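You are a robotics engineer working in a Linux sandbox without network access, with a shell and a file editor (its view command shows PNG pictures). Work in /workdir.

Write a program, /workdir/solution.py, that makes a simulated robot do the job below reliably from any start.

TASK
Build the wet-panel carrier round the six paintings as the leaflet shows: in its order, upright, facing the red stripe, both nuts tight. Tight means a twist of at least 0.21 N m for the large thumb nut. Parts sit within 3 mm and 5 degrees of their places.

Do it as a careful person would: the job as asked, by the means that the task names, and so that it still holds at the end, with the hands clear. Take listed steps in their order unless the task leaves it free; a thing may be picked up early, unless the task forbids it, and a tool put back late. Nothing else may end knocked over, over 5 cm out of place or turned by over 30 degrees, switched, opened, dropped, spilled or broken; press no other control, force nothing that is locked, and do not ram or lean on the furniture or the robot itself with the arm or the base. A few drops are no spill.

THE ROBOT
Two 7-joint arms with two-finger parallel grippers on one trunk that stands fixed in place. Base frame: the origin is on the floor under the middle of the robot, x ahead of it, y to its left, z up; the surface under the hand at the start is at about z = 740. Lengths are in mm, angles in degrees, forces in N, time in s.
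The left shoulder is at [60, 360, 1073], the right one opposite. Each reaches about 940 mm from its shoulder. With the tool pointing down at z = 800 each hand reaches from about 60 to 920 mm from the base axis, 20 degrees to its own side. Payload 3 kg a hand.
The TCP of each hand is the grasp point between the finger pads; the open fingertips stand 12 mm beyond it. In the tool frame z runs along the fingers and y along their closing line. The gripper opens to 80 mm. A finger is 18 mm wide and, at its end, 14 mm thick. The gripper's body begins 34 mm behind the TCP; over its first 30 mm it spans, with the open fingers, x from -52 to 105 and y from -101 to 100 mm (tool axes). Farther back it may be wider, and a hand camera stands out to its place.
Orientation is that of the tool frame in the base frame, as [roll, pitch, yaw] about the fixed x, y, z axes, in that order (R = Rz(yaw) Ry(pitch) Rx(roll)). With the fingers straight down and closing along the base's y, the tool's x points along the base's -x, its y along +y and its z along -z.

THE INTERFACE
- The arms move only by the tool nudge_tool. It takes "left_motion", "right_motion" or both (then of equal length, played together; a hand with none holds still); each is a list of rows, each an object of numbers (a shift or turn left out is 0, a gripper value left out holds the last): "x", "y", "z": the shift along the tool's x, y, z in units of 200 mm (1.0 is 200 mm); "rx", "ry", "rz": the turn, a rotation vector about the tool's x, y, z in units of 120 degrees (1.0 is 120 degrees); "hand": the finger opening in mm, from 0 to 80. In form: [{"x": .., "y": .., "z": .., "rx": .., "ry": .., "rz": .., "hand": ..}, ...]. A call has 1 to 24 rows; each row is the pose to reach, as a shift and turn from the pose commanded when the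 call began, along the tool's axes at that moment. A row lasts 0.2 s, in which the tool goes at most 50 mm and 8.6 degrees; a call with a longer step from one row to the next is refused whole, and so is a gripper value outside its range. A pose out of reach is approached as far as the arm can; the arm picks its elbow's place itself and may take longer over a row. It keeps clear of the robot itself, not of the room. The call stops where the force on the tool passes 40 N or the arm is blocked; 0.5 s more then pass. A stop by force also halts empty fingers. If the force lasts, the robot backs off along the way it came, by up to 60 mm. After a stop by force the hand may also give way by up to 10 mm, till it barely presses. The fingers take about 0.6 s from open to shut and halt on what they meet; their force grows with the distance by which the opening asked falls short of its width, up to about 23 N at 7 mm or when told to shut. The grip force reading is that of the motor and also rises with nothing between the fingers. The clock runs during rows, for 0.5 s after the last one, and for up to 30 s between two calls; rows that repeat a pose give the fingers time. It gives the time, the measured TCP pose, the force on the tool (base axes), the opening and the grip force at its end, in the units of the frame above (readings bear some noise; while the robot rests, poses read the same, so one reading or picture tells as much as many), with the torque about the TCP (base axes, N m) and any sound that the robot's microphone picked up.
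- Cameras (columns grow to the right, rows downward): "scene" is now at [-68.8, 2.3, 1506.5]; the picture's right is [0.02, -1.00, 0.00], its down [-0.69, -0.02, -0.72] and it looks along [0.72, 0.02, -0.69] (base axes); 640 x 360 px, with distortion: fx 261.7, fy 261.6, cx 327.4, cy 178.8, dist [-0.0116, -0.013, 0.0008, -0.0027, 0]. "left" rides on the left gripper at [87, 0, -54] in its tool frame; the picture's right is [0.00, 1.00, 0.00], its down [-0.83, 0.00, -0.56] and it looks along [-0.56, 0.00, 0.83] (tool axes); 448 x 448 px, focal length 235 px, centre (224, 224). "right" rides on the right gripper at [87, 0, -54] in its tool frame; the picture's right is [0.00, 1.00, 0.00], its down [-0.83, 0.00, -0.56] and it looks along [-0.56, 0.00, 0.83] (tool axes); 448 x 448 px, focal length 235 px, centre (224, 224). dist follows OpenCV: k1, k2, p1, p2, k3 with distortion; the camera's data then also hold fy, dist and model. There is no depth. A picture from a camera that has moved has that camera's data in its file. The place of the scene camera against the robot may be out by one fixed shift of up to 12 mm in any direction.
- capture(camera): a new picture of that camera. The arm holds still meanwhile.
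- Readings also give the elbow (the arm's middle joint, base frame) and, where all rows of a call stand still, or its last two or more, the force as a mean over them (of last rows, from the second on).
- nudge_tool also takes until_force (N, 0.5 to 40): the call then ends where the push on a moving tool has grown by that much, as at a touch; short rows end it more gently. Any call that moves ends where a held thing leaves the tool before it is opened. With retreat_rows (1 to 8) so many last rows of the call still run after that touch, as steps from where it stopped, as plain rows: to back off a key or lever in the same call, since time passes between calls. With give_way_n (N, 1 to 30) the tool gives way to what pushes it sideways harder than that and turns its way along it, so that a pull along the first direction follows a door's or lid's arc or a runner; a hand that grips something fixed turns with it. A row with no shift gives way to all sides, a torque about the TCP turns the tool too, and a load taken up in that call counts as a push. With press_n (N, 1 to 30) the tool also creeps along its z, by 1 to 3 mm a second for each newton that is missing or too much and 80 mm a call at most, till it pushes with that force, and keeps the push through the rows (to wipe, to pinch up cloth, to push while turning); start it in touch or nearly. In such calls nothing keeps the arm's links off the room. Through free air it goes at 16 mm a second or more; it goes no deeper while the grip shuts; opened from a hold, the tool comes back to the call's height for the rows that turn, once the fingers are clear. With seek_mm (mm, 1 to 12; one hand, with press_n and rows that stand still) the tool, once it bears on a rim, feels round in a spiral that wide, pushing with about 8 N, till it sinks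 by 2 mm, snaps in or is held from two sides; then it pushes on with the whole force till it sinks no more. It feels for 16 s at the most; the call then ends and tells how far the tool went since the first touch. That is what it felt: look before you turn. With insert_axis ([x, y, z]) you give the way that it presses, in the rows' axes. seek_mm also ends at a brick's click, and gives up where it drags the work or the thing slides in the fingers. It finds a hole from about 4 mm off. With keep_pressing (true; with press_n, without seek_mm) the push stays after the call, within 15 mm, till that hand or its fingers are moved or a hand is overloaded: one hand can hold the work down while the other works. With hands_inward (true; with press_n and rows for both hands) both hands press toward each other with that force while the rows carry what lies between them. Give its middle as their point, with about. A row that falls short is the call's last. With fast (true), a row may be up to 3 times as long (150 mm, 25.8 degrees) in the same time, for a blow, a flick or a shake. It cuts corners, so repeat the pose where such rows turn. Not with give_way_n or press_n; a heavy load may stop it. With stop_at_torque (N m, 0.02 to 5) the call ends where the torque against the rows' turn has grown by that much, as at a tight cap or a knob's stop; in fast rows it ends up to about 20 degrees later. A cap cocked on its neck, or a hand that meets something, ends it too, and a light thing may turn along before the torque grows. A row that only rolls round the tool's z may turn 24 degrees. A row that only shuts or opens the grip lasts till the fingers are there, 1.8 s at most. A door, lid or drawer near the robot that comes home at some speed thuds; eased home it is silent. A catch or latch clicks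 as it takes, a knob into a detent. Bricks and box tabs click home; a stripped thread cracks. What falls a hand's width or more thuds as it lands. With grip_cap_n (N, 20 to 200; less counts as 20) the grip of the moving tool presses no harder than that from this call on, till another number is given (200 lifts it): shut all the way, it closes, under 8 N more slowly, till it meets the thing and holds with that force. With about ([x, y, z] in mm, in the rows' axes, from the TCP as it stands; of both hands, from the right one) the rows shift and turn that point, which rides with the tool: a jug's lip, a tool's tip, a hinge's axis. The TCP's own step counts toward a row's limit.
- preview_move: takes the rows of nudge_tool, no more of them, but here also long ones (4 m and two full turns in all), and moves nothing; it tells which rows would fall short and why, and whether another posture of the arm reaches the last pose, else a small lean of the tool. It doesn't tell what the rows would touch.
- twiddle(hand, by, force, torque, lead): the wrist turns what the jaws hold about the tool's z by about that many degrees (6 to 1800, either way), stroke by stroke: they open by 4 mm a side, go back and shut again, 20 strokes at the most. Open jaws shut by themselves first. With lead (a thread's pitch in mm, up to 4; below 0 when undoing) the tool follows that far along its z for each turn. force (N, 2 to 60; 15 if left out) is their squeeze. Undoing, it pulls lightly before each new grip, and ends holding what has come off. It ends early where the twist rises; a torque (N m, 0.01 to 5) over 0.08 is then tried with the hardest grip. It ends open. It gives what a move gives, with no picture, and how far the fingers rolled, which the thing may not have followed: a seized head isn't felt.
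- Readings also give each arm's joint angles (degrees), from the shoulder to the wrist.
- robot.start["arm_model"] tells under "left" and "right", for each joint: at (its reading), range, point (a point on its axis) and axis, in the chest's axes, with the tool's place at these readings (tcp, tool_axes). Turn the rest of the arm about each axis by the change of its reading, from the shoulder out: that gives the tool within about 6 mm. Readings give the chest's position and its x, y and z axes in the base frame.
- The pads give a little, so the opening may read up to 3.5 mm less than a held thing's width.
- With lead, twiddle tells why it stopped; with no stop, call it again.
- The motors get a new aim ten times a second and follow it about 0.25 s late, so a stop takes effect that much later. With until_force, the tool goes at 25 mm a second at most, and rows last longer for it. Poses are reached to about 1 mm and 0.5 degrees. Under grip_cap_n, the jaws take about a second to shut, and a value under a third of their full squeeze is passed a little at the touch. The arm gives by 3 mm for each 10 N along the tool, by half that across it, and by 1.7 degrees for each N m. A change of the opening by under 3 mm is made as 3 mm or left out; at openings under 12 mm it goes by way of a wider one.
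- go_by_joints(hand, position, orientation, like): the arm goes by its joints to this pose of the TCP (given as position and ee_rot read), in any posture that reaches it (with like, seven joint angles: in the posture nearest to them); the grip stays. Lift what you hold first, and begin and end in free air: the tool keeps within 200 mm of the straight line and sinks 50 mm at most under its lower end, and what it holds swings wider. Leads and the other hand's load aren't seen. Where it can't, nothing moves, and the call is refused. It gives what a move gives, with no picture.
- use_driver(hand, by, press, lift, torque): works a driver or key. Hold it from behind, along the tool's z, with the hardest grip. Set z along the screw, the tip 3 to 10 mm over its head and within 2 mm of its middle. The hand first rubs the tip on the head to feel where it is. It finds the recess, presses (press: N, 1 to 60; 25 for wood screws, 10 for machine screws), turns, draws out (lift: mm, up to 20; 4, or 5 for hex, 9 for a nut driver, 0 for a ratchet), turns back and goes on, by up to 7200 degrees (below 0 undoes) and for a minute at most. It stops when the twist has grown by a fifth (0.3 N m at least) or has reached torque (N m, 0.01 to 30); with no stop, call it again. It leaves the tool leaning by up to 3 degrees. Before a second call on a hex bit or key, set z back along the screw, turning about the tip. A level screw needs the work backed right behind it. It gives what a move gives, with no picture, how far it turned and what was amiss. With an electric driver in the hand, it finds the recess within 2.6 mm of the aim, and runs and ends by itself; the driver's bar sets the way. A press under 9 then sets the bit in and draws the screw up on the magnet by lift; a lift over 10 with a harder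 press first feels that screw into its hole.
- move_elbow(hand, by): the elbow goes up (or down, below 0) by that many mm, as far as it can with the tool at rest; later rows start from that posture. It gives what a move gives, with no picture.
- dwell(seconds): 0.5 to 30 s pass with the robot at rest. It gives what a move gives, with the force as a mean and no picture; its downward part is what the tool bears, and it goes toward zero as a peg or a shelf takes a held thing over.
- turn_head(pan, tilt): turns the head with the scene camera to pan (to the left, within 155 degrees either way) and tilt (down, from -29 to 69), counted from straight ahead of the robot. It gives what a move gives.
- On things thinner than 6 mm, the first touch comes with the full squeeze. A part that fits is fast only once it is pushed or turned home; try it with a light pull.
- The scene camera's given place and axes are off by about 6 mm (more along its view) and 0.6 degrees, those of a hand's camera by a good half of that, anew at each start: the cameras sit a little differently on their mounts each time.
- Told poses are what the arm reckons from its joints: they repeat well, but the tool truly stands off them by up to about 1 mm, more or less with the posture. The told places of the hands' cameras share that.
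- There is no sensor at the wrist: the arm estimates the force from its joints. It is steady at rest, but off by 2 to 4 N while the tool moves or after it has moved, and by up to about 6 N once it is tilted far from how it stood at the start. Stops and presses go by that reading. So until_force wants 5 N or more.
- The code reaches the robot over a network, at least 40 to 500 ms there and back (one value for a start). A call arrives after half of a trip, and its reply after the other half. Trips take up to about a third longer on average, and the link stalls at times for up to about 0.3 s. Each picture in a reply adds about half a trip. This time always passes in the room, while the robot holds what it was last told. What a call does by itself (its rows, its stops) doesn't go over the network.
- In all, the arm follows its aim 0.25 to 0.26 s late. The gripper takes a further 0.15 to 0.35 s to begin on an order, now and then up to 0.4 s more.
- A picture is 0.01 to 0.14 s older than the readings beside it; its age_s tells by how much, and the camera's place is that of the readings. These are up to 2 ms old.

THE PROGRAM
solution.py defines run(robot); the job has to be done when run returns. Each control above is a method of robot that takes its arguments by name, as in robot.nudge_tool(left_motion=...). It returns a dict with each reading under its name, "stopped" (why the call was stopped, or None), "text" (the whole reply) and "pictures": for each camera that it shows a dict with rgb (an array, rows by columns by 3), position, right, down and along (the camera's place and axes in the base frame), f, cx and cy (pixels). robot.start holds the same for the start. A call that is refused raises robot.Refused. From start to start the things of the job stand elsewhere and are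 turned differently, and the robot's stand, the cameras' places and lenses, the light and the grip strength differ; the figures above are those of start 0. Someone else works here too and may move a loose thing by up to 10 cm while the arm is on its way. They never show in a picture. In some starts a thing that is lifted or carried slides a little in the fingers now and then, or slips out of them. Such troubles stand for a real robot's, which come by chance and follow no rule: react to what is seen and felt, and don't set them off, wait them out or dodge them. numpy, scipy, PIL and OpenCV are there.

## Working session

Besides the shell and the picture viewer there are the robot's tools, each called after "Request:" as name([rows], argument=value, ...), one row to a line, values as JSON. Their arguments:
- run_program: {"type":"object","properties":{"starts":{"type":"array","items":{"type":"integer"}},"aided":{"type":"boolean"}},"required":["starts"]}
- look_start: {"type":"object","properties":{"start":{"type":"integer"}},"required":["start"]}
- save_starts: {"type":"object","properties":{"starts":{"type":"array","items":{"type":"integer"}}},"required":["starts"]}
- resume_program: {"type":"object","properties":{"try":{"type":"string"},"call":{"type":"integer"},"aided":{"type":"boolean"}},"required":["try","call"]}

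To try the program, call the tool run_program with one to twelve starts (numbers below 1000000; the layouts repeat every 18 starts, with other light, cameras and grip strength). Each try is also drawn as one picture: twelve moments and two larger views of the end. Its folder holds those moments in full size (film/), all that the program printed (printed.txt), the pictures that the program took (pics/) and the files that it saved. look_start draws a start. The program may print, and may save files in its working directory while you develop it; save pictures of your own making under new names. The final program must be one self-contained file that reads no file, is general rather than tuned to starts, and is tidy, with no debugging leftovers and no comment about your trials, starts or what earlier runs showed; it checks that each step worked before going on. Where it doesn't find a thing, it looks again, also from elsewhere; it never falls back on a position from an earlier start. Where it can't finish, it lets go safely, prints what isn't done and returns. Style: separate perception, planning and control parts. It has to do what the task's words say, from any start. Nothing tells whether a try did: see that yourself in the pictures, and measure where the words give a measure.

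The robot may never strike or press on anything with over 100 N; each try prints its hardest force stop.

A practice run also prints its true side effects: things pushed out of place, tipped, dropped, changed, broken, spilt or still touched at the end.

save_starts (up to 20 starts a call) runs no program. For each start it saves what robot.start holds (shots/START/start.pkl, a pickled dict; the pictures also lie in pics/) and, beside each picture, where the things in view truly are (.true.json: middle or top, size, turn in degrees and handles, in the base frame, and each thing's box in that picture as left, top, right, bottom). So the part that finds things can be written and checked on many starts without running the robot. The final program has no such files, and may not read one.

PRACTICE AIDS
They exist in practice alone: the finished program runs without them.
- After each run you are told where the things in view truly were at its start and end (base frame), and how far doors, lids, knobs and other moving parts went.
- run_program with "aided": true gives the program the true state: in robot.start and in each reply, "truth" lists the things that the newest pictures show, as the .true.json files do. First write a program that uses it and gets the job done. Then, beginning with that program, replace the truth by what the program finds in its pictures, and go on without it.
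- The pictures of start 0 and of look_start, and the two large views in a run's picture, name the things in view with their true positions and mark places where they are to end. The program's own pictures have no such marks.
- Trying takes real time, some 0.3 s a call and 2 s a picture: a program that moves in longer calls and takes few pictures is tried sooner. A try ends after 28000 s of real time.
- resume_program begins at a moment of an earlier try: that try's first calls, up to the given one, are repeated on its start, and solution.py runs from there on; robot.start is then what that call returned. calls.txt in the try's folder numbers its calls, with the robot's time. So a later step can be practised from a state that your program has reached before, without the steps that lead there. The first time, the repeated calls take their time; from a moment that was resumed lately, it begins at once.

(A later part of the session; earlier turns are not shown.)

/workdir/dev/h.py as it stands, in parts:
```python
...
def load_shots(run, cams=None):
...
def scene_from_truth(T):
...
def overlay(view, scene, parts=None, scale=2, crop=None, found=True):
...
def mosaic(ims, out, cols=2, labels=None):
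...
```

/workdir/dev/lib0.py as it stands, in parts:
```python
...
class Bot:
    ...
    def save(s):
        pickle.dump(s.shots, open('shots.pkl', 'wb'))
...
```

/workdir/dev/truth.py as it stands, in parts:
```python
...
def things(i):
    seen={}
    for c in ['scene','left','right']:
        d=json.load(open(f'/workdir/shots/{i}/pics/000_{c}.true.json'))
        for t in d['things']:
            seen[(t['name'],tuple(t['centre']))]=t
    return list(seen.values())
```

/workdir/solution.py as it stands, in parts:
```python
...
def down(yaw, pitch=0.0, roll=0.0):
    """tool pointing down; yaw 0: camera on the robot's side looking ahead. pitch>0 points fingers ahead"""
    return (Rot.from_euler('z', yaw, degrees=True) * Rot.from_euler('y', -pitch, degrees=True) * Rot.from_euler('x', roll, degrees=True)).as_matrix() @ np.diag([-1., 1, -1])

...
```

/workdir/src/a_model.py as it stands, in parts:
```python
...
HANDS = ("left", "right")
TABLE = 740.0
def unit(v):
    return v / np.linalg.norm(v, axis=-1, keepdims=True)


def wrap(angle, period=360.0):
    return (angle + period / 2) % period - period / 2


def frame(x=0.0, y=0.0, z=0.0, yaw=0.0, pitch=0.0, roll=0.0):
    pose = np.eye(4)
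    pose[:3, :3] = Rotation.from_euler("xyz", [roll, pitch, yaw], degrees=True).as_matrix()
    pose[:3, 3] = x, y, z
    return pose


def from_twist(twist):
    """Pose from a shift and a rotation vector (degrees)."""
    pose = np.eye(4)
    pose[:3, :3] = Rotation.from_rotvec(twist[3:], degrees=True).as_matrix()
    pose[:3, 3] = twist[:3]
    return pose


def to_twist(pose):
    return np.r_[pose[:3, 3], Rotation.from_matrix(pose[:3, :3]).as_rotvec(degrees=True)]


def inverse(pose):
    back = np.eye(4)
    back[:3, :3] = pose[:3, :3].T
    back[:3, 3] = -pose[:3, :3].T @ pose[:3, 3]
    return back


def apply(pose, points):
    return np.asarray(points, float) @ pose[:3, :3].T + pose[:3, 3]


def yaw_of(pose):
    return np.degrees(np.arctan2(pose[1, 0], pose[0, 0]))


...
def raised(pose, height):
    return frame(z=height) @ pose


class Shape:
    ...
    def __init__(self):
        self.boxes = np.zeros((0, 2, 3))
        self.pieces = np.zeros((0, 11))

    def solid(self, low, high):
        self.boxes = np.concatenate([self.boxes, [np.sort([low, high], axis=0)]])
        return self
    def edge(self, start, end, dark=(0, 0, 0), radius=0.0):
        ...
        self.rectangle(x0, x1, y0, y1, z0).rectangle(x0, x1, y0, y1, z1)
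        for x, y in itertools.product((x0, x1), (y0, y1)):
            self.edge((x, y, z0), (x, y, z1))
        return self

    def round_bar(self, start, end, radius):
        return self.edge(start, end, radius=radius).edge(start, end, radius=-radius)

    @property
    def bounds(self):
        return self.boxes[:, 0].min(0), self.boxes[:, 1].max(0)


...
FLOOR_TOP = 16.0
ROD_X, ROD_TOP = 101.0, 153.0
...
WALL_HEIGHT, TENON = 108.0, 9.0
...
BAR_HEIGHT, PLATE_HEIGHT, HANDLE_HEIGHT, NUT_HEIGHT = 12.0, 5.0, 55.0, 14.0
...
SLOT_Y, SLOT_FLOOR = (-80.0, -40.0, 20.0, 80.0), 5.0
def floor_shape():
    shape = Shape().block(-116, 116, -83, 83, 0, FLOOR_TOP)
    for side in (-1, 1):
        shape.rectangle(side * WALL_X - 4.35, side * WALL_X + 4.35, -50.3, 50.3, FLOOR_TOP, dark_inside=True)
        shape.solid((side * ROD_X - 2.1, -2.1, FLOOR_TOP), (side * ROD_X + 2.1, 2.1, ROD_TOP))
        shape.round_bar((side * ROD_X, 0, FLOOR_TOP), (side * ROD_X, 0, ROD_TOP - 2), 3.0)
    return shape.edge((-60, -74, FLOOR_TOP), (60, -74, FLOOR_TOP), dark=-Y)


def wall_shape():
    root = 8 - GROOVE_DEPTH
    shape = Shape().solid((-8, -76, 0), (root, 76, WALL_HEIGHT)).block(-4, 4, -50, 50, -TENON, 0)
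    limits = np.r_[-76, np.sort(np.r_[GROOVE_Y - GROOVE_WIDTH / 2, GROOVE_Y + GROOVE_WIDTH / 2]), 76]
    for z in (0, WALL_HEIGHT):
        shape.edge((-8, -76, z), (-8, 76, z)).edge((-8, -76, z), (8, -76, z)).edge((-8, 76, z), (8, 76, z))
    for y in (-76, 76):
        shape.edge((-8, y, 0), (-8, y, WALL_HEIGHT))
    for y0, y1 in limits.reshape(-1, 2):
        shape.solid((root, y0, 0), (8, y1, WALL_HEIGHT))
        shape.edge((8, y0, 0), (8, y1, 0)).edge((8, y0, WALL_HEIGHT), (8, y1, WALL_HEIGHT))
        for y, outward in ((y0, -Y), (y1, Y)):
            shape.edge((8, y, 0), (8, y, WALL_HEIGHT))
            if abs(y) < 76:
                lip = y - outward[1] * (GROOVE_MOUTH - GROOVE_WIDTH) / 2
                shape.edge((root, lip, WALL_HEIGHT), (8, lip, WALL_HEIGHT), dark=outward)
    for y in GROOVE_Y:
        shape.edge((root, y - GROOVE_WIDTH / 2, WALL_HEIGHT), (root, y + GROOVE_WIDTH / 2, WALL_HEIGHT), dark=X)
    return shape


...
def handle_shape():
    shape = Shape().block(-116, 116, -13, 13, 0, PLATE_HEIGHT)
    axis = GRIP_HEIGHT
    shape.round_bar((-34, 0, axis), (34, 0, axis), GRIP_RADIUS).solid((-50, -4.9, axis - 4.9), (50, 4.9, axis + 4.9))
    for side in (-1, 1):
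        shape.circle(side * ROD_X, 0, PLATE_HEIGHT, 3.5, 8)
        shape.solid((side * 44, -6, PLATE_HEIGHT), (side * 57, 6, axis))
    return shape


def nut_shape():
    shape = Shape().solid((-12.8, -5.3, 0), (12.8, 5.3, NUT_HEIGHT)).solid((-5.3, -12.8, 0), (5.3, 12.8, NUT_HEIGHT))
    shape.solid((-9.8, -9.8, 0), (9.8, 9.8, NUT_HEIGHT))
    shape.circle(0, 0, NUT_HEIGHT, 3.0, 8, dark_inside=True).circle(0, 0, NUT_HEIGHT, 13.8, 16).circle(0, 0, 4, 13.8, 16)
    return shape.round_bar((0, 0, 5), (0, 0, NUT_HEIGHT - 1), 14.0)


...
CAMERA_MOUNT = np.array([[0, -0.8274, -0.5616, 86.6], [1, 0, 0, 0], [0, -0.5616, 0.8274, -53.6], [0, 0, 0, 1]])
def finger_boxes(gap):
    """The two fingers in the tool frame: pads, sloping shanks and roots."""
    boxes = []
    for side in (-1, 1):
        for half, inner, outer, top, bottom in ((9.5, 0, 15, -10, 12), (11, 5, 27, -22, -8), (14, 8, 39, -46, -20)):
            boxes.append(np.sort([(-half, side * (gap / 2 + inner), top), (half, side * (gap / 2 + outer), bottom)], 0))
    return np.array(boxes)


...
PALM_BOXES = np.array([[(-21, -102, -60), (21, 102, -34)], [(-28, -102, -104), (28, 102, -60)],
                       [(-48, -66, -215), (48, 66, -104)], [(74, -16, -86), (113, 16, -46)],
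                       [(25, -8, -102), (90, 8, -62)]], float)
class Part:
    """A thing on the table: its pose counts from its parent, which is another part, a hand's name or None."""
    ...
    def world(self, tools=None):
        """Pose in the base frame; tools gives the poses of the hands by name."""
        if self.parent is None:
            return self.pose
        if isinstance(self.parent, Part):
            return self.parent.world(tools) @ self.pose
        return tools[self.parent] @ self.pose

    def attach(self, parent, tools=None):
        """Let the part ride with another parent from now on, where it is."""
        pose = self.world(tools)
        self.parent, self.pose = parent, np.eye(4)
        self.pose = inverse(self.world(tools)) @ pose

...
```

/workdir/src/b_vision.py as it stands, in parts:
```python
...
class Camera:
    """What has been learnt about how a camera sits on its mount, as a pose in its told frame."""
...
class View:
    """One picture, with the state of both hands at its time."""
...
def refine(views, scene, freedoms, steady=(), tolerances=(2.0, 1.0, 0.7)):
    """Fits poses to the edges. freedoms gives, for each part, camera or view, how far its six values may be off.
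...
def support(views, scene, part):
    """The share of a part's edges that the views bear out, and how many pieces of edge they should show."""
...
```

```bash
cd /workdir; cat > src/d_geometry.py <<'E'


# =====================================================================================
# Planning: reach and clearance
# =====================================================================================

SIDE = {"left": 1.0, "right": -1.0}
DOWN = np.diag([-1.0, 1.0, -1.0, 1.0])


def tool_pose(x, y, z, yaw=0.0, lean=0.0):
    """A tool that points down. At yaw 0 its camera looks along x; a lean lowers the camera's side."""
    return frame(x, y, z, yaw, -lean) @ DOWN


def shoulder(hand):
    return np.array([60.0, 360.0 * SIDE[hand], 1073.0])


def swing_and_yaw(hand, pose):
    """The tool's lean as a rotation vector, and its yaw counted the way round that the wrist allows."""
    axis = np.cross(-Z, pose[:3, 2])
    swing = unit(axis + 1e-12) * np.degrees(np.arctan2(np.linalg.norm(axis), -pose[2, 2]))
    yaw = yaw_of(from_twist(np.r_[0, 0, 0, -swing]) @ pose @ DOWN)
    away = pose[:3, 3] - shoulder(hand)
    middle = np.degrees(np.arctan2(away[1], away[0])) - 45 * SIDE[hand]
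    return swing, middle + wrap(yaw - middle)


def reach_left(hand, pose):
    """How much is to spare at the nearest of the arm's limits, in mm; a degree of the last joint counts as 3."""
    along = pose[:3, 2]
    flange = pose[:3, 3] - 207 * along - shoulder(hand)
    forearm = unit(flange * [1, 1, 0]) - 0.45 * Z
    outward = unit(forearm - (forearm @ along) * along)
    stretch = np.linalg.norm(flange - 88 * outward)
    roll = np.degrees(np.arctan2(np.cross(-pose[:3, 0], outward) @ along, -pose[:3, 0] @ outward))
    bend = np.degrees(np.arccos(unit(forearm) @ along))
    return min(719 - stretch, stretch - 230, 3 * (160 - abs(wrap(roll + 45 * SIDE[hand]))), 3 * (bend - 12))


def blend(hand, start, end, share):
    """A pose on the straight way between two poses of a tool."""
    (swing0, yaw0), (swing1, yaw1) = swing_and_yaw(hand, start), swing_and_yaw(hand, end)
    if np.linalg.norm(to_twist(inverse(start) @ end)[3:]) < 25:
        yaw1 = yaw0 + wrap(yaw1 - yaw0)
    place = start[:3, 3] + share * (end[:3, 3] - start[:3, 3])
    return from_twist(np.r_[place, swing0 + share * (swing1 - swing0)]) @ frame(yaw=yaw0 + share * (yaw1 - yaw0)) @ DOWN


def way(hand, poses, step, turn):
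    """Poses along the given ones, at most a step and a turn apart; the first is left out."""
    result = []
    for start, end in zip(poses, poses[1:]):
        sample = np.abs(to_twist(inverse(start) @ blend(hand, start, end, 0.01))) * 100
        count = int(np.ceil(max(np.linalg.norm(sample[:3]) / step, np.linalg.norm(sample[3:]) / turn, 1e-3)))
        result += [blend(hand, start, end, (k + 1) / count) for k in range(count)]
    return result


class Solids:
    """Boxes placed in the room."""

    def __init__(self, placed):
        placed = list(placed) or [(frame(z=-1000), np.zeros((1, 2, 3)))]
        self.middle = np.concatenate([apply(pose, boxes.mean(1)) for pose, boxes in placed])
        self.half = np.concatenate([(boxes[:, 1] - boxes[:, 0]) / 2 for _, boxes in placed])
        self.axes = np.concatenate([np.tile(pose[:3, :3].T, (len(boxes), 1, 1)) for pose, boxes in placed])

    @classmethod
    def of_parts(cls, parts, tools=None):
        return cls((part.world(tools), part.shape.hull) for part in parts)

    def lowest(self):
        return (self.middle[:, 2] - (np.abs(self.axes[:, :, 2]) * self.half).sum(1)).min()

    def gap_to(self, other, enough=60.0):
        """The gap to other solids, never taken too large and no larger than enough; below 0 they overlap."""
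        offset = other.middle[None] - self.middle[:, None]
        radii = np.linalg.norm(self.half, axis=1)[:, None] + np.linalg.norm(other.half, axis=1)
        i, j = np.nonzero(np.linalg.norm(offset, axis=2) < radii + enough)
        if not len(i):
            return enough
        mine, theirs = self.axes[i], other.axes[j]
        crossed = np.cross(mine[:, :, None], theirs[:, None]).reshape(-1, 9, 3)
        size = np.linalg.norm(crossed, axis=2, keepdims=True)
        tests = np.concatenate([mine, theirs, crossed / np.maximum(size, 1e-3)], axis=1)
        spans = [(np.abs(tests @ axes.transpose(0, 2, 1)) * half[:, None]).sum(2)
                 for axes, half in ((mine, self.half[i]), (theirs, other.half[j]))]
        apart = np.abs((tests * offset[i, j][:, None]).sum(2)) - spans[0] - spans[1]
        apart[:, 6:][size[..., 0] < 1e-3] = -1e3
        return min(apart.max(1).min(), enough)


def hand_solids(pose, gap):
    return Solids([(pose, finger_boxes(gap)), (pose, PALM_BOXES)])


def hand_room(pose, gap, obstacles):
    """The room that a hand has from the obstacles and the table."""
    solids = hand_solids(pose, gap)
    return min(solids.gap_to(obstacles), solids.lowest() - TABLE + 3)
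E
cat > src/f_control.py <<'E'


# =====================================================================================
# Control
# =====================================================================================

class Trouble(Exception):
    """A step didn't go as planned."""


class Arms:
    """Moves the two hands and keeps their latest readings."""

    ROWS = 22

    def __init__(self, robot):
        self.robot = robot
        self.cameras = {name: Camera(name) for name in HANDS + ("scene",)}
        self.aims = {}
        self._read(robot.start)

    def _read(self, reply):
        self.reply, self.stopped = reply, bool(reply.get("stopped"))
        self.tools = {hand: frame(*reply[hand + "_position"], *reply[hand + "_ee_rot"][::-1]) for hand in HANDS}
        self.gaps = {hand: reply[hand + "_finger_gap"] for hand in HANDS}
        self.forces = {hand: np.array(reply[hand + "_contact_force"], float) for hand in HANDS}
        for hand, tool in self.tools.items():
            miss = to_twist(inverse(self.aims.get(hand, tool)) @ tool)
            if hand not in self.aims or np.linalg.norm(miss[:3]) > 3 or np.linalg.norm(miss[3:]) > 1:
                self.aims[hand] = tool

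    def _nudge(self, hand, poses, gap=None, **options):
        rows = []
        for pose in poses:
            values = to_twist(inverse(self.aims[hand]) @ pose) / [200, 200, 200, 120, 120, 120]
            rows.append(dict(zip(("x", "y", "z", "rx", "ry", "rz"), map(float, values))))
            if gap is not None:
                rows[-1]["hand"] = float(gap)
        reply = self.robot.nudge_tool(**{hand + "_motion": rows}, **options)
        self.aims[hand] = poses[-1]
        self._read(reply)
        if self.stopped or "press_n" in options:
            self.aims[hand] = self.tools[hand]

    def follow(self, hand, poses, step=45.0, turn=7.5, gap=None, **options):
        """Takes the tool through the poses. False if a stop ended the move."""
        rows = way(hand, [self.aims[hand]] + list(poses), step, turn)
        for first in range(0, len(rows), self.ROWS):
            self._nudge(hand, rows[first:first + self.ROWS], gap, **options)
            if self.stopped:
                return False
        return True

    def move(self, hand, *poses, **options):
        """A move through free air, which has to arrive."""
        if not self.follow(hand, poses, **options):
            raise Trouble(f"the {hand} hand was stopped on its way")
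        if np.linalg.norm(self.tools[hand][:3, 3] - poses[-1][:3, 3]) > 6:
            raise Trouble(f"the {hand} hand fell short")

    def feel(self, hand, pose, force=6.0, step=4.0):
        """Moves gently toward a pose. True if the tool met something first."""
        return not self.follow(hand, [pose], step=step, turn=2.0, until_force=force)

    def settle(self, hand, pose, point=(0, 0, 0), tolerance=0.25, tries=8):
        """Brings a point of the tool over its goal. The joints land in small steps, so the aim is varied till one fits."""
        aim = pose
        for attempt in range(tries):
            self.move(hand, raised(aim, 1.2 * (attempt % 2)), step=15.0, turn=3.0)
            miss = (apply(self.tools[hand], point) - apply(pose, point)) * [1, 1, 0]
            if np.linalg.norm(miss) < tolerance:
                break
            aim = frame(*(-0.6 * miss)) @ aim
        self.aims[hand] = self.tools[hand]

    def grip(self, hand, gap):
        self._nudge(hand, [self.aims[hand]], gap)
        return self.gaps[hand]

    def rest(self, seconds=0.5):
        self._read(self.robot.dwell(seconds=seconds))

    def picture(self, name):
        self.rest()
        picture = self.robot.capture(camera=name)["pictures"][name]
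        return View(self.cameras[name], picture, self.tools, self.gaps)
E
python - <<'E'
s=open('/workdir/src/a_model.py').read()
s=s.replace('''        self.pieces = np.zeros((0, 11))

''','''        self.pieces = np.zeros((0, 11))
        self.outer = None

''')
s=s.replace('''    @property
    def bounds(self):''','''    def within(self, *boxes):
        """Sets the boxes that a hand has to keep clear of, where they differ from the solid ones."""
        self.outer = np.array(boxes, float)
        return self

    @property
    def hull(self):
        return self.boxes if self.outer is None else self.outer

    @property
    def bounds(self):''')
s=s.replace('''    return shape.edge((-60, -74, FLOOR_TOP), (60, -74, FLOOR_TOP), dark=-Y)''','''    shape.edge((-60, -74, FLOOR_TOP), (60, -74, FLOOR_TOP), dark=-Y)
    return shape.within(shape.boxes[0], *[((x - 3, -3, 0), (x + 3, 3, ROD_TOP)) for x in (-ROD_X, ROD_X)])''')
s=s.replace('''WALL_HEIGHT), dark=X)
    return shape''','''WALL_HEIGHT), dark=X)
    return shape.within(((-8, -76, 0), (8, 76, WALL_HEIGHT)), ((-4, -50, -TENON), (4, 50, 0)))''')
s=s.replace('''(side * 57, 6, axis))
    return shape''','''(side * 57, 6, axis))
    return shape.within(shape.boxes[0], ((-57, -7, 0), (57, 7, HANDLE_HEIGHT)))''')
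s=s.replace('''    return shape.round_bar((0, 0, 5), (0, 0, NUT_HEIGHT - 1), 14.0)''','''    return shape.round_bar((0, 0, 5), (0, 0, NUT_HEIGHT - 1), 14.0).within(((-14, -14, 0), (14, 14, NUT_HEIGHT)))''')
s=s.replace('''((9.5, 0, 15, -10, 12), (11, 5, 27, -22, -8), (14, 8, 39, -46, -20))''','''((9.2, 0, 14.5, -8, 12), (10, 4, 21, -16, -6), (11, 8, 28, -25, -14), (13, 8, 38, -46, -23))''')
open('/workdir/src/a_model.py','w').write(s)
E
cat > dev/x.py <<'E'
# ---- development harness (never part of the final file)
import pickle, time
np.set_printoptions(precision=2, suppress=True, linewidth=200)
SHOTS = []
def log(*a):
    open('log.txt', 'a').write(' '.join(map(str, a)) + '\n')
def desc(T):
    e = Rotation.from_matrix(T[:3, :3]).as_euler('xyz', degrees=True)
    return '(%.2f %.2f %.2f | yaw %.2f p %.2f r %.2f)' % (*T[:3, 3], e[2], e[1], e[0])
class Spy:
    def __init__(s, robot): s.r = robot; s.start = robot.start; s.Refused = robot.Refused; s.n = 0; s.last = robot.start
    def __getattr__(s, name):
        f = getattr(s.r, name)
        def call(**kw):
            rep = f(**kw); s.n += 1
            if name == 'capture':
                rep['readings'] = {k: v for k, v in s.last.items() if k not in ('pictures', 'truth', 'text', 'arm_model')}
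                SHOTS.append((str(s.n), kw['camera'], rep)); log('  #%d capture %s shot %d' % (s.n, kw['camera'], len(SHOTS) - 1))
            elif name != 'preview_move':
                s.last = rep
                if name != 'dwell':
                    h = kw.get('hand') or ('left' if 'left_motion' in kw else 'right')
                    log('  #%d %s %s' % (s.n, name[:5], h[0]), len(kw.get(h + '_motion', [])), {k: v for k, v in kw.items() if 'motion' not in k and k != 'hand'} or '', rep[h + '_position'], rep[h + '_ee_rot'], 'F', rep[h + '_contact_force'], 'M', rep[h + '_moment'], 'gap', rep[h + '_finger_gap'], rep['stopped'] or '')
                    extra = [l for l in rep['text'].split('\n') if not l.startswith(('t:', 'left_', 'right_', 'chest', 'head', 'left j', 'right j', 'truth'))]
                    if extra: log('     ', ' | '.join(extra)[:500])
            return rep
        return call
def save_shots(): pickle.dump(SHOTS, open('shots.pkl', 'wb'))
def truth_scene(start):
    import sys; sys.path.insert(0, '/workdir/dev')
    from truth import things
    T = things(start % 18)
    kinds = {'carrier floor': 'floor', 'grooved end wall': 'wall', 'plywood guard': 'guard', 'landscape painting': 'painting', 'clamping bar': 'bar', 'carrying handle': 'handle', 'large thumb nut': 'nut'}
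    out = []
    for t in T:
        if t['name'] not in kinds: continue
        k = kinds[t['name']]
        z = t['foot_top_z'][0] + (TENON if k == 'wall' else 0)
        p = Part(k, frame(t['centre'][0], t['centre'][1], z, t['yaw'])); out.append(p)
        if k == 'wall': out.append(Part('stand', frame(t['centre'][0], t['centre'][1], TABLE, t['yaw'])))
        if k == 'guard': out.append(Part('rack', p.pose @ frame(0, -SLOT_Y[0], -SLOT_FLOOR)))
    return out
E
cat > dev/mk.sh <<'E'
#!/bin/bash
cd /workdir; cat src/[a-z]_*.py dev/x.py "$@" > solution.py; python -m py_compile solution.py
E
chmod +x dev/mk.sh
cat > dev/e2.py <<'E'
def run(robot):
    try: test(Spy(robot))
    finally: save_shots()
def look_pose(target, dist, yaw, elev):
    T = tool_pose(0, 0, 0, yaw, 55.8 - elev); eye = T @ CAMERA_MOUNT
    T[:3, 3] = np.array(target) - dist * eye[:3, 2] - eye[:3, 3]
    return T
def test(robot):
    a = Arms(robot); sc = truth_scene(3)
    for h in HANDS:
        a.move(h, raised(a.tools[h], 1080 - a.tools[h][2, 3]), tool_pose(330, 620 * SIDE[h], 1100))
    floor = [p for p in sc if p.kind == 'floor'][0]
    wall = max([p for p in sc if p.kind == 'wall'], key=lambda p: p.pose[1, 3])
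    h = 'left'
    G = tool_pose(0, -30, WALL_HEIGHT - 4, 90)
    log(reach_left(h, wall.pose @ G), desc(wall.pose @ G))
    a.move(h, raised(wall.pose @ G, 200), raised(wall.pose @ G, 60), gap=50)
    v = a.picture(h); refine([v], sc, {wall: (3, 3, 0, 0, 0, 2)}); log('wall', desc(wall.pose), support([v], sc, wall))
    a.move(h, raised(wall.pose @ G, 20)); a.settle(h, wall.pose @ G); a.grip(h, 0); a.picture(h)
    a.feel(h, raised(a.aims[h], 15), 10); a.move(h, raised(a.aims[h], 160)); a.picture(h)
    wall.attach(h, a.tools)
    a.move(h, tool_pose(560, 40, 1060, 0)); a.picture(h)
    for yaw, el, d in ((90, 10, 190), (60, 5, 170), (90, 25, 170)):
        p = look_pose(apply(a.tools[h], (-30, 0, 100)), d, yaw, el); log('reach', reach_left('right', p))
        a.move('right', p); a.picture('right')
    a.move(h, tool_pose(560, 40, 1060, -70)); a.picture('right')
E
dev/mk.sh dev/e2.py
```

```text
(no output)
```

Request:
run_program(starts=[3], aided=true)

```text
start 3: the program crashed; ended at 37 s after 24 calls; force stops 0; side effects: pc end0 is still touched; picture: runs/011_start3/film.png
truly, at the start (base frame, mm): carrier floor middle [631.0, 11.0, 816.0], turned 9.0 degrees; grooved end wall middle [589.0, 406.0, 805.0], turned -77.0 degrees; plywood guard middle [553.0, 224.0, 763.0], turned -81.0 degrees; grooved end wall middle [513.0, -439.0, 805.0], turned 66.0 degrees; plywood guard middle [567.0, -238.0, 763.0], turned -81.0 degrees; landscape painting middle [666.0, -222.0, 795.0], turned -81.0 degrees; landscape painting middle [593.0, 230.0, 795.0], turned -81.0 degrees; landscape painting middle [725.0, -213.0, 795.0], turned -81.0 degrees; landscape painting middle [712.0, 248.0, 795.0], turned -81.0 degrees; landscape painting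 middle [607.0, -232.0, 795.0], turned -81.0 degrees; landscape painting middle [652.0, 239.0, 795.0], turned -81.0 degrees; clamping bar middle [433.0, -4.0, 746.0], turned -92.0 degrees; carrying handle middle [471.0, 300.0, 767.0], turned 88.0 degrees; large thumb nut middle [508.0, -143.0, 747.0], turned 0.0 degrees; large thumb nut middle [629.0, -510.0, 747.0], turned 38.0 degrees; slotted drying block middle [633.0, 236.0, 750.0], turned -81.0 degrees
truly, at the end (base frame, mm): carrier floor middle [631.0, 11.0, 816.0], turned 9.0 degrees; grooved end wall middle [593.0, 44.0, 1009.0], turned -88.0 degrees; plywood guard middle [553.0, 224.0, 763.0], turned -81.0 degrees; grooved end wall middle [513.0, -439.0, 805.0], turned 66.0 degrees; plywood guard middle [567.0, -238.0, 763.0], turned -81.0 degrees; landscape painting middle [666.0, -222.0, 795.0], turned -81.0 degrees; landscape painting middle [593.0, 230.0, 795.0], turned -81.0 degrees; landscape painting middle [725.0, -213.0, 795.0], turned -81.0 degrees; landscape painting middle [712.0, 248.0, 795.0], turned -81.0 degrees; landscape painting middle [607.0, -232.0, 795.0], turned -81.0 degrees; landscape painting middle [652.0, 239.0, 795.0], turned -81.0 degrees; clamping bar middle [433.0, -4.0, 746.0], turned -92.0 degrees; carrying handle middle [471.0, 300.0, 767.0], turned 88.0 degrees; large thumb nut middle [508.0, -143.0, 747.0], turned 0.0 degrees; slotted drying block middle [646.0, -225.0, 750.0], turned -81.0 degrees; slotted drying block middle [633.0, 236.0, 750.0], turned -81.0 degrees
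Traceback (most recent call last):
  File "solution.py", line 765, in run
    try: test(Spy(robot))
         ~~~~^^^^^^^^^^^^
  File "solution.py", line 788, in test
    a.move('right', p); a.picture('right')
    ~~~~~~^^^^^^^^^^^^
  File "solution.py", line 694, in move
    raise Trouble(f"the {hand} hand fell short")
<run_path>.Trouble: the right hand fell short
```

```bash
cd /workdir; d=$(ls -d runs/* | tail -1); echo $d; cut -c1-260 $d/log.txt
```

```text
runs/011_start3
  #1 nudge l 12  [330.4, 619.8, 1100.0] [-180.0, 0.0, -180.0] F [-1.3, 0.3, -1.3] M [-0.08, -0.15, 0.05] gap 80.0 
  #2 nudge r 12  [330.9, -619.6, 1100.1] [180.0, 0.0, -180.0] F [-0.5, 0.7, -1.1] M [0.18, -0.05, -0.04] gap 80.0 
161.3167640461375 (559.77 399.25 860.00 | yaw -167.00 p 0.00 r 180.00)
  #3 nudge l 12  [559.6, 399.3, 920.3] [179.9, 0.0, -167.1] F [0.3, -0.7, -1.2] M [0.13, -0.05, 0.01] gap 49.9 
  #5 capture left shot 0
wall (589.20 407.43 756.00 | yaw -74.60 p 0.00 r 0.00) (np.float64(0.31205709685127686), np.float64(67.06555409255797))
  #6 nudge l 1  [560.5, 399.4, 880.7] [179.9, 0.0, -164.6] F [0.0, 0.8, 1.2] M [-0.14, 0.0, 0.0] gap 49.9 
  #7 nudge l 2  [560.4, 399.3, 860.0] [179.9, 0.0, -164.6] F [-2.2, 0.1, 0.4] M [0.0, -0.29, 0.14] gap 49.9 
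  #8 nudge l 1  [560.3, 399.3, 859.9] [179.9, 0.0, -164.6] F [-2.0, 0.0, 0.1] M [-0.06, -0.21, 0.14] gap 16.0 
  #10 capture left shot 1
  #11 nudge l 4 {'until_force': 10} [560.2, 399.4, 874.6] [179.9, -0.1, -164.6] F [-0.5, -1.1, -4.0] M [0.12, -0.11, 0.14] gap 16.0 
  #12 nudge l 4  [559.6, 399.9, 1035.1] [179.9, -0.2, -164.6] F [-0.4, 1.9, -2.8] M [-0.37, -0.18, 0.07] gap 16.0 
  #14 capture left shot 2
  #15 nudge l 9  [558.9, 40.0, 1060.3] [179.9, -0.1, 180.0] F [-1.4, -0.8, -1.3] M [0.16, -0.32, 0.13] gap 16.0 
  #17 capture left shot 3
reach 147.9628082895583
  #18 nudge r 15  [588.3, -47.9, 1017.9] [179.7, 45.9, -90.2] F [0.9, 1.5, 2.2] M [-0.02, 0.05, -0.03] gap 80.0 
  #20 capture right shot 4
reach 61.56120149911687
  #21 nudge r 5  [553.1, -23.5, 1007.8] [179.7, 51.1, -120.4] F [0.2, -1.9, 0.1] M [0.41, -0.06, 0.09] gap 80.0 
  #23 capture right shot 5
reach 134.5581687794385
  #24 nudge r 5  [558.2, -24.2, 1011.0] [-176.6, 47.9, -112.7] F [-9.2, -9.1, -6.8] M [1.22, -0.82, -0.15] gap 80.0 
      right hand out of reach, approached as far as the arm can: row 2 (row 2: the arm would meet the other arm; short by 9.0 mm and 7.0 degrees)
```

```bash
cd /workdir/dev; cat > show.py <<'E'
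from h import *
import sys
run=sorted(glob.glob('../runs/%03d_*'%int(sys.argv[1])))[-1]
V,cams=load_shots(run)
idx=[int(i) for i in sys.argv[2].split(',')] if len(sys.argv)>2 and sys.argv[2]!='all' else range(len(V))
scale=int(sys.argv[3]) if len(sys.argv)>3 else 1
crop=[int(i) for i in sys.argv[4].split(',')] if len(sys.argv)>4 else None
for v in V: v.free[:]=True
ims=[overlay(V[i],[],[],scale,crop) for i in idx]
mosaic(ims,'../tmp/a.png',max(1,min(len(ims),1400//ims[0].shape[1])),labels=[f'{i} {V[i].camera.name} #{V[i].tag}' for i in idx])
E
python show.py 11
```

```text
(no output)
```

View /workdir/tmp/a.png

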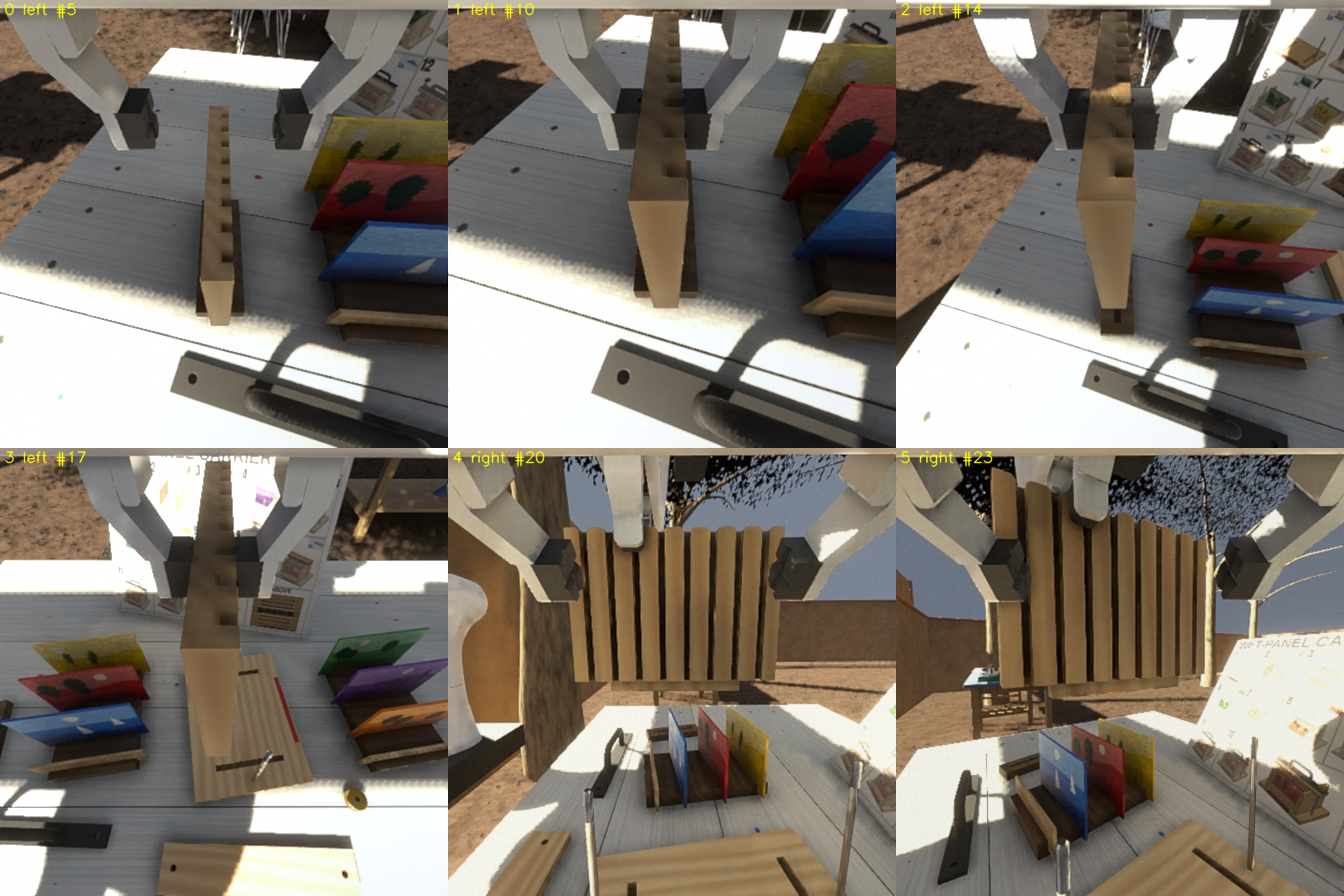

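```bash
cd /workdir/dev; python show.py 11 4,5 5 90,190,350,270; cat > t6.py <<'E'
from h import *
im=np.array(Image.open('../tmp/a.png')).astype(float)
Image.fromarray(np.clip((im/255)**0.7*330,0,255).astype(np.uint8)).save('../tmp/a.png')
E
python t6.py
```

```text
(no output)
```

View /workdir/tmp/a.png

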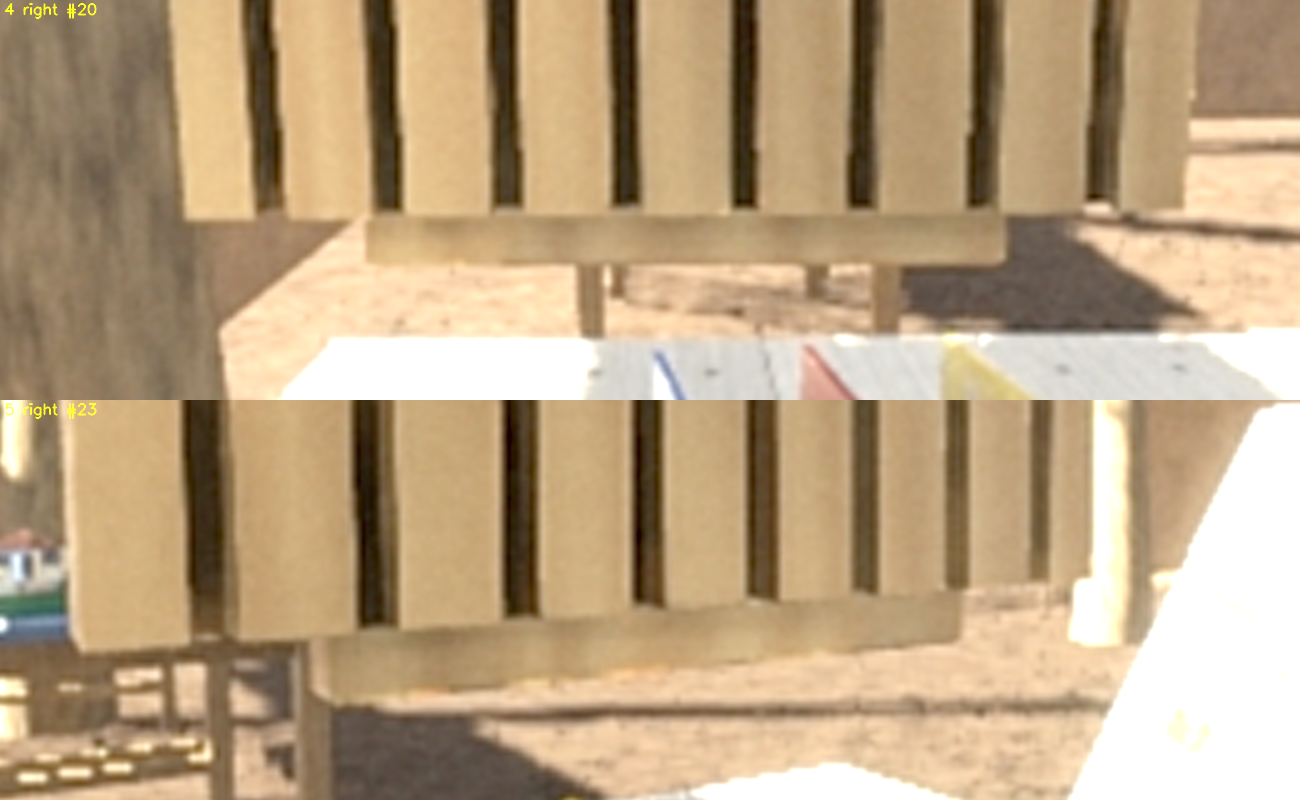

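```bash
cd /workdir/dev; cat >> h.py <<'E'

def truth_scene(start):
    from truth import things
    return scene_from_truth(things(start % 18))
E
cat > t7.py <<'E'
from h import *
import time
V,cams=load_shots('../runs/009_start3'); V=V[1:]
sc=truth_scene(3); t=time.time()
fr={p:(3,3,0,0,0,2) for p in sc}
fr.update({cams[h]:(3,3,3,.4,.4,.4) for h in HANDS})
err=refine(V,sc,fr,tolerances=(4,3,2,1,.7))
print(time.time()-t)
for h in HANDS: print(h,to_twist(cams[h].pose),err[cams[h]])
fr={p:(3,3,0,0,0,2) for p in sc}
fr.update({cams[h]:(3,3,3,.4,.4,.4) for h in HANDS}); fr.update({v:(.4,.4,.4,.05,.05,.05) for v in V})
err=refine(V,sc,fr,tolerances=(1,.7))
for h in HANDS: print(h,to_twist(cams[h].pose),err[cams[h]])
for p in sc: print(p.kind,desc(p.pose),err[p][[0,1,5]],np.round(support(V,sc,p),2))
for v in V: print(to_twist(v.pose))
mosaic([overlay(v,sc) for v in (V[0],V[3],V[7],V[10])],'../tmp/a.png')
E
python t7.py
```

```text
2.7727832794189453
left [-3.07 -0.97  1.88  0.2  -0.17 -0.13] [0.18 0.22 0.11 0.03 0.02 0.01]
right [ 1.78  1.03  3.65 -0.29  0.09  0.27] [0.18 0.21 0.12 0.03 0.02 0.01]
left [-2.73 -0.92  1.12  0.22 -0.17 -0.15] [0.35 0.36 0.26 0.04 0.04 0.04]
right [ 1.51  1.    3.12 -0.29  0.08  0.27] [0.35 0.34 0.26 0.04 0.04 0.04]
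floor (630.5 10.7 740.0 | yaw 9.07 p 0.00 r 0.00) [0.24 0.23 0.06] [  0.89 995.87]
wall (588.4 406.9 756.0 | yaw -76.82 p 0.00 r 0.00) [0.26 0.33 0.09] [  0.88 485.93]
stand (588.7 407.4 740.0 | yaw -76.79 p 0.00 r 0.00) [0.31 0.47 0.25] [  0.65 107.58]
guard (552.9 224.3 745.0 | yaw -81.02 p 0.00 r 0.00) [0.5  0.32 0.21] [ 0.84 54.73]
rack (632.4 236.7 740.0 | yaw -81.23 p 0.00 r 0.00) [0.26 0.29 0.11] [  0.82 232.92]
wall (512.5 -439.9 756.0 | yaw 66.51 p 0.00 r 0.00) [0.29 0.39 0.11] [  0.87 337.79]
stand (512.4 -440.2 740.0 | yaw 66.38 p 0.00 r 0.00) [0.31 0.47 0.18] [ 0.79 84.43]
guard (566.7 -238.1 745.0 | yaw -81.11 p 0.00 r 0.00) [0.65 0.32 0.19] [ 0.86 63.75]
rack (646.2 -225.6 740.0 | yaw -81.08 p 0.00 r 0.00) [0.29 0.32 0.14] [  0.82 196.15]
painting (666.0 -222.3 745.0 | yaw -81.09 p 0.00 r 0.00) [0.39 0.3  0.13] [  0.9  101.21]
painting (592.8 230.6 745.0 | yaw -81.24 p 0.00 r 0.00) [0.35 0.27 0.1 ] [  0.9 158.2]
painting (725.3 -213.2 745.0 | yaw -81.06 p 0.00 r 0.00) [0.38 0.33 0.17] [ 0.89 61.11]
painting (711.8 249.0 745.0 | yaw -81.19 p 0.00 r 0.00) [0.35 0.31 0.17] [ 0.87 75.91]
painting (606.5 -231.3 745.0 | yaw -81.10 p 0.00 r 0.00) [0.42 0.29 0.11] [  0.9  136.07]
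painting (652.3 239.9 745.0 | yaw -81.29 p 0.00 r 0.00) [0.31 0.27 0.11] [  0.8  153.25]
bar (432.5 -4.3 740.0 | yaw -91.50 p 0.00 r 0.00) [0.29 0.26 0.08] [  0.68 255.12]
handle (470.0 301.1 740.0 | yaw 88.04 p 0.00 r 0.00) [0.33 0.31 0.08] [  0.85 191.06]
nut (507.7 -143.5 740.0 | yaw 0.00 p 0.00 r 0.00) [0.39 0.36 2.  ] [ 0.84 39.93]
nut (628.7 -511.5 740.0 | yaw 38.01 p 0.00 r 0.00) [0.55 0.53 2.  ] [ 0.9  15.51]
[ 0.57 -0.24  0.05  0.03  0.05  0.02]
[0.36 0.11 0.08 0.   0.03 0.01]
[-0.21 -0.11 -0.08  0.01 -0.04  0.03]
[-0.4   0.17 -0.04 -0.01 -0.03 -0.03]
[-0.16 -0.06 -0.21 -0.    0.   -0.02]
[-0.16  0.13  0.18 -0.02 -0.01 -0.  ]
[-0.22 -0.1  -0.17 -0.   -0.    0.01]
[-0.35 -0.08 -0.19  0.01 -0.04  0.01]
[ 0.03 -0.18 -0.04  0.02  0.01 -0.03]
[ 0.17  0.12  0.14 -0.   -0.01  0.01]
[ 0.07 -0.    0.39 -0.02  0.02 -0.05]
[ 0.29  0.25 -0.15 -0.01  0.02  0.05]
```

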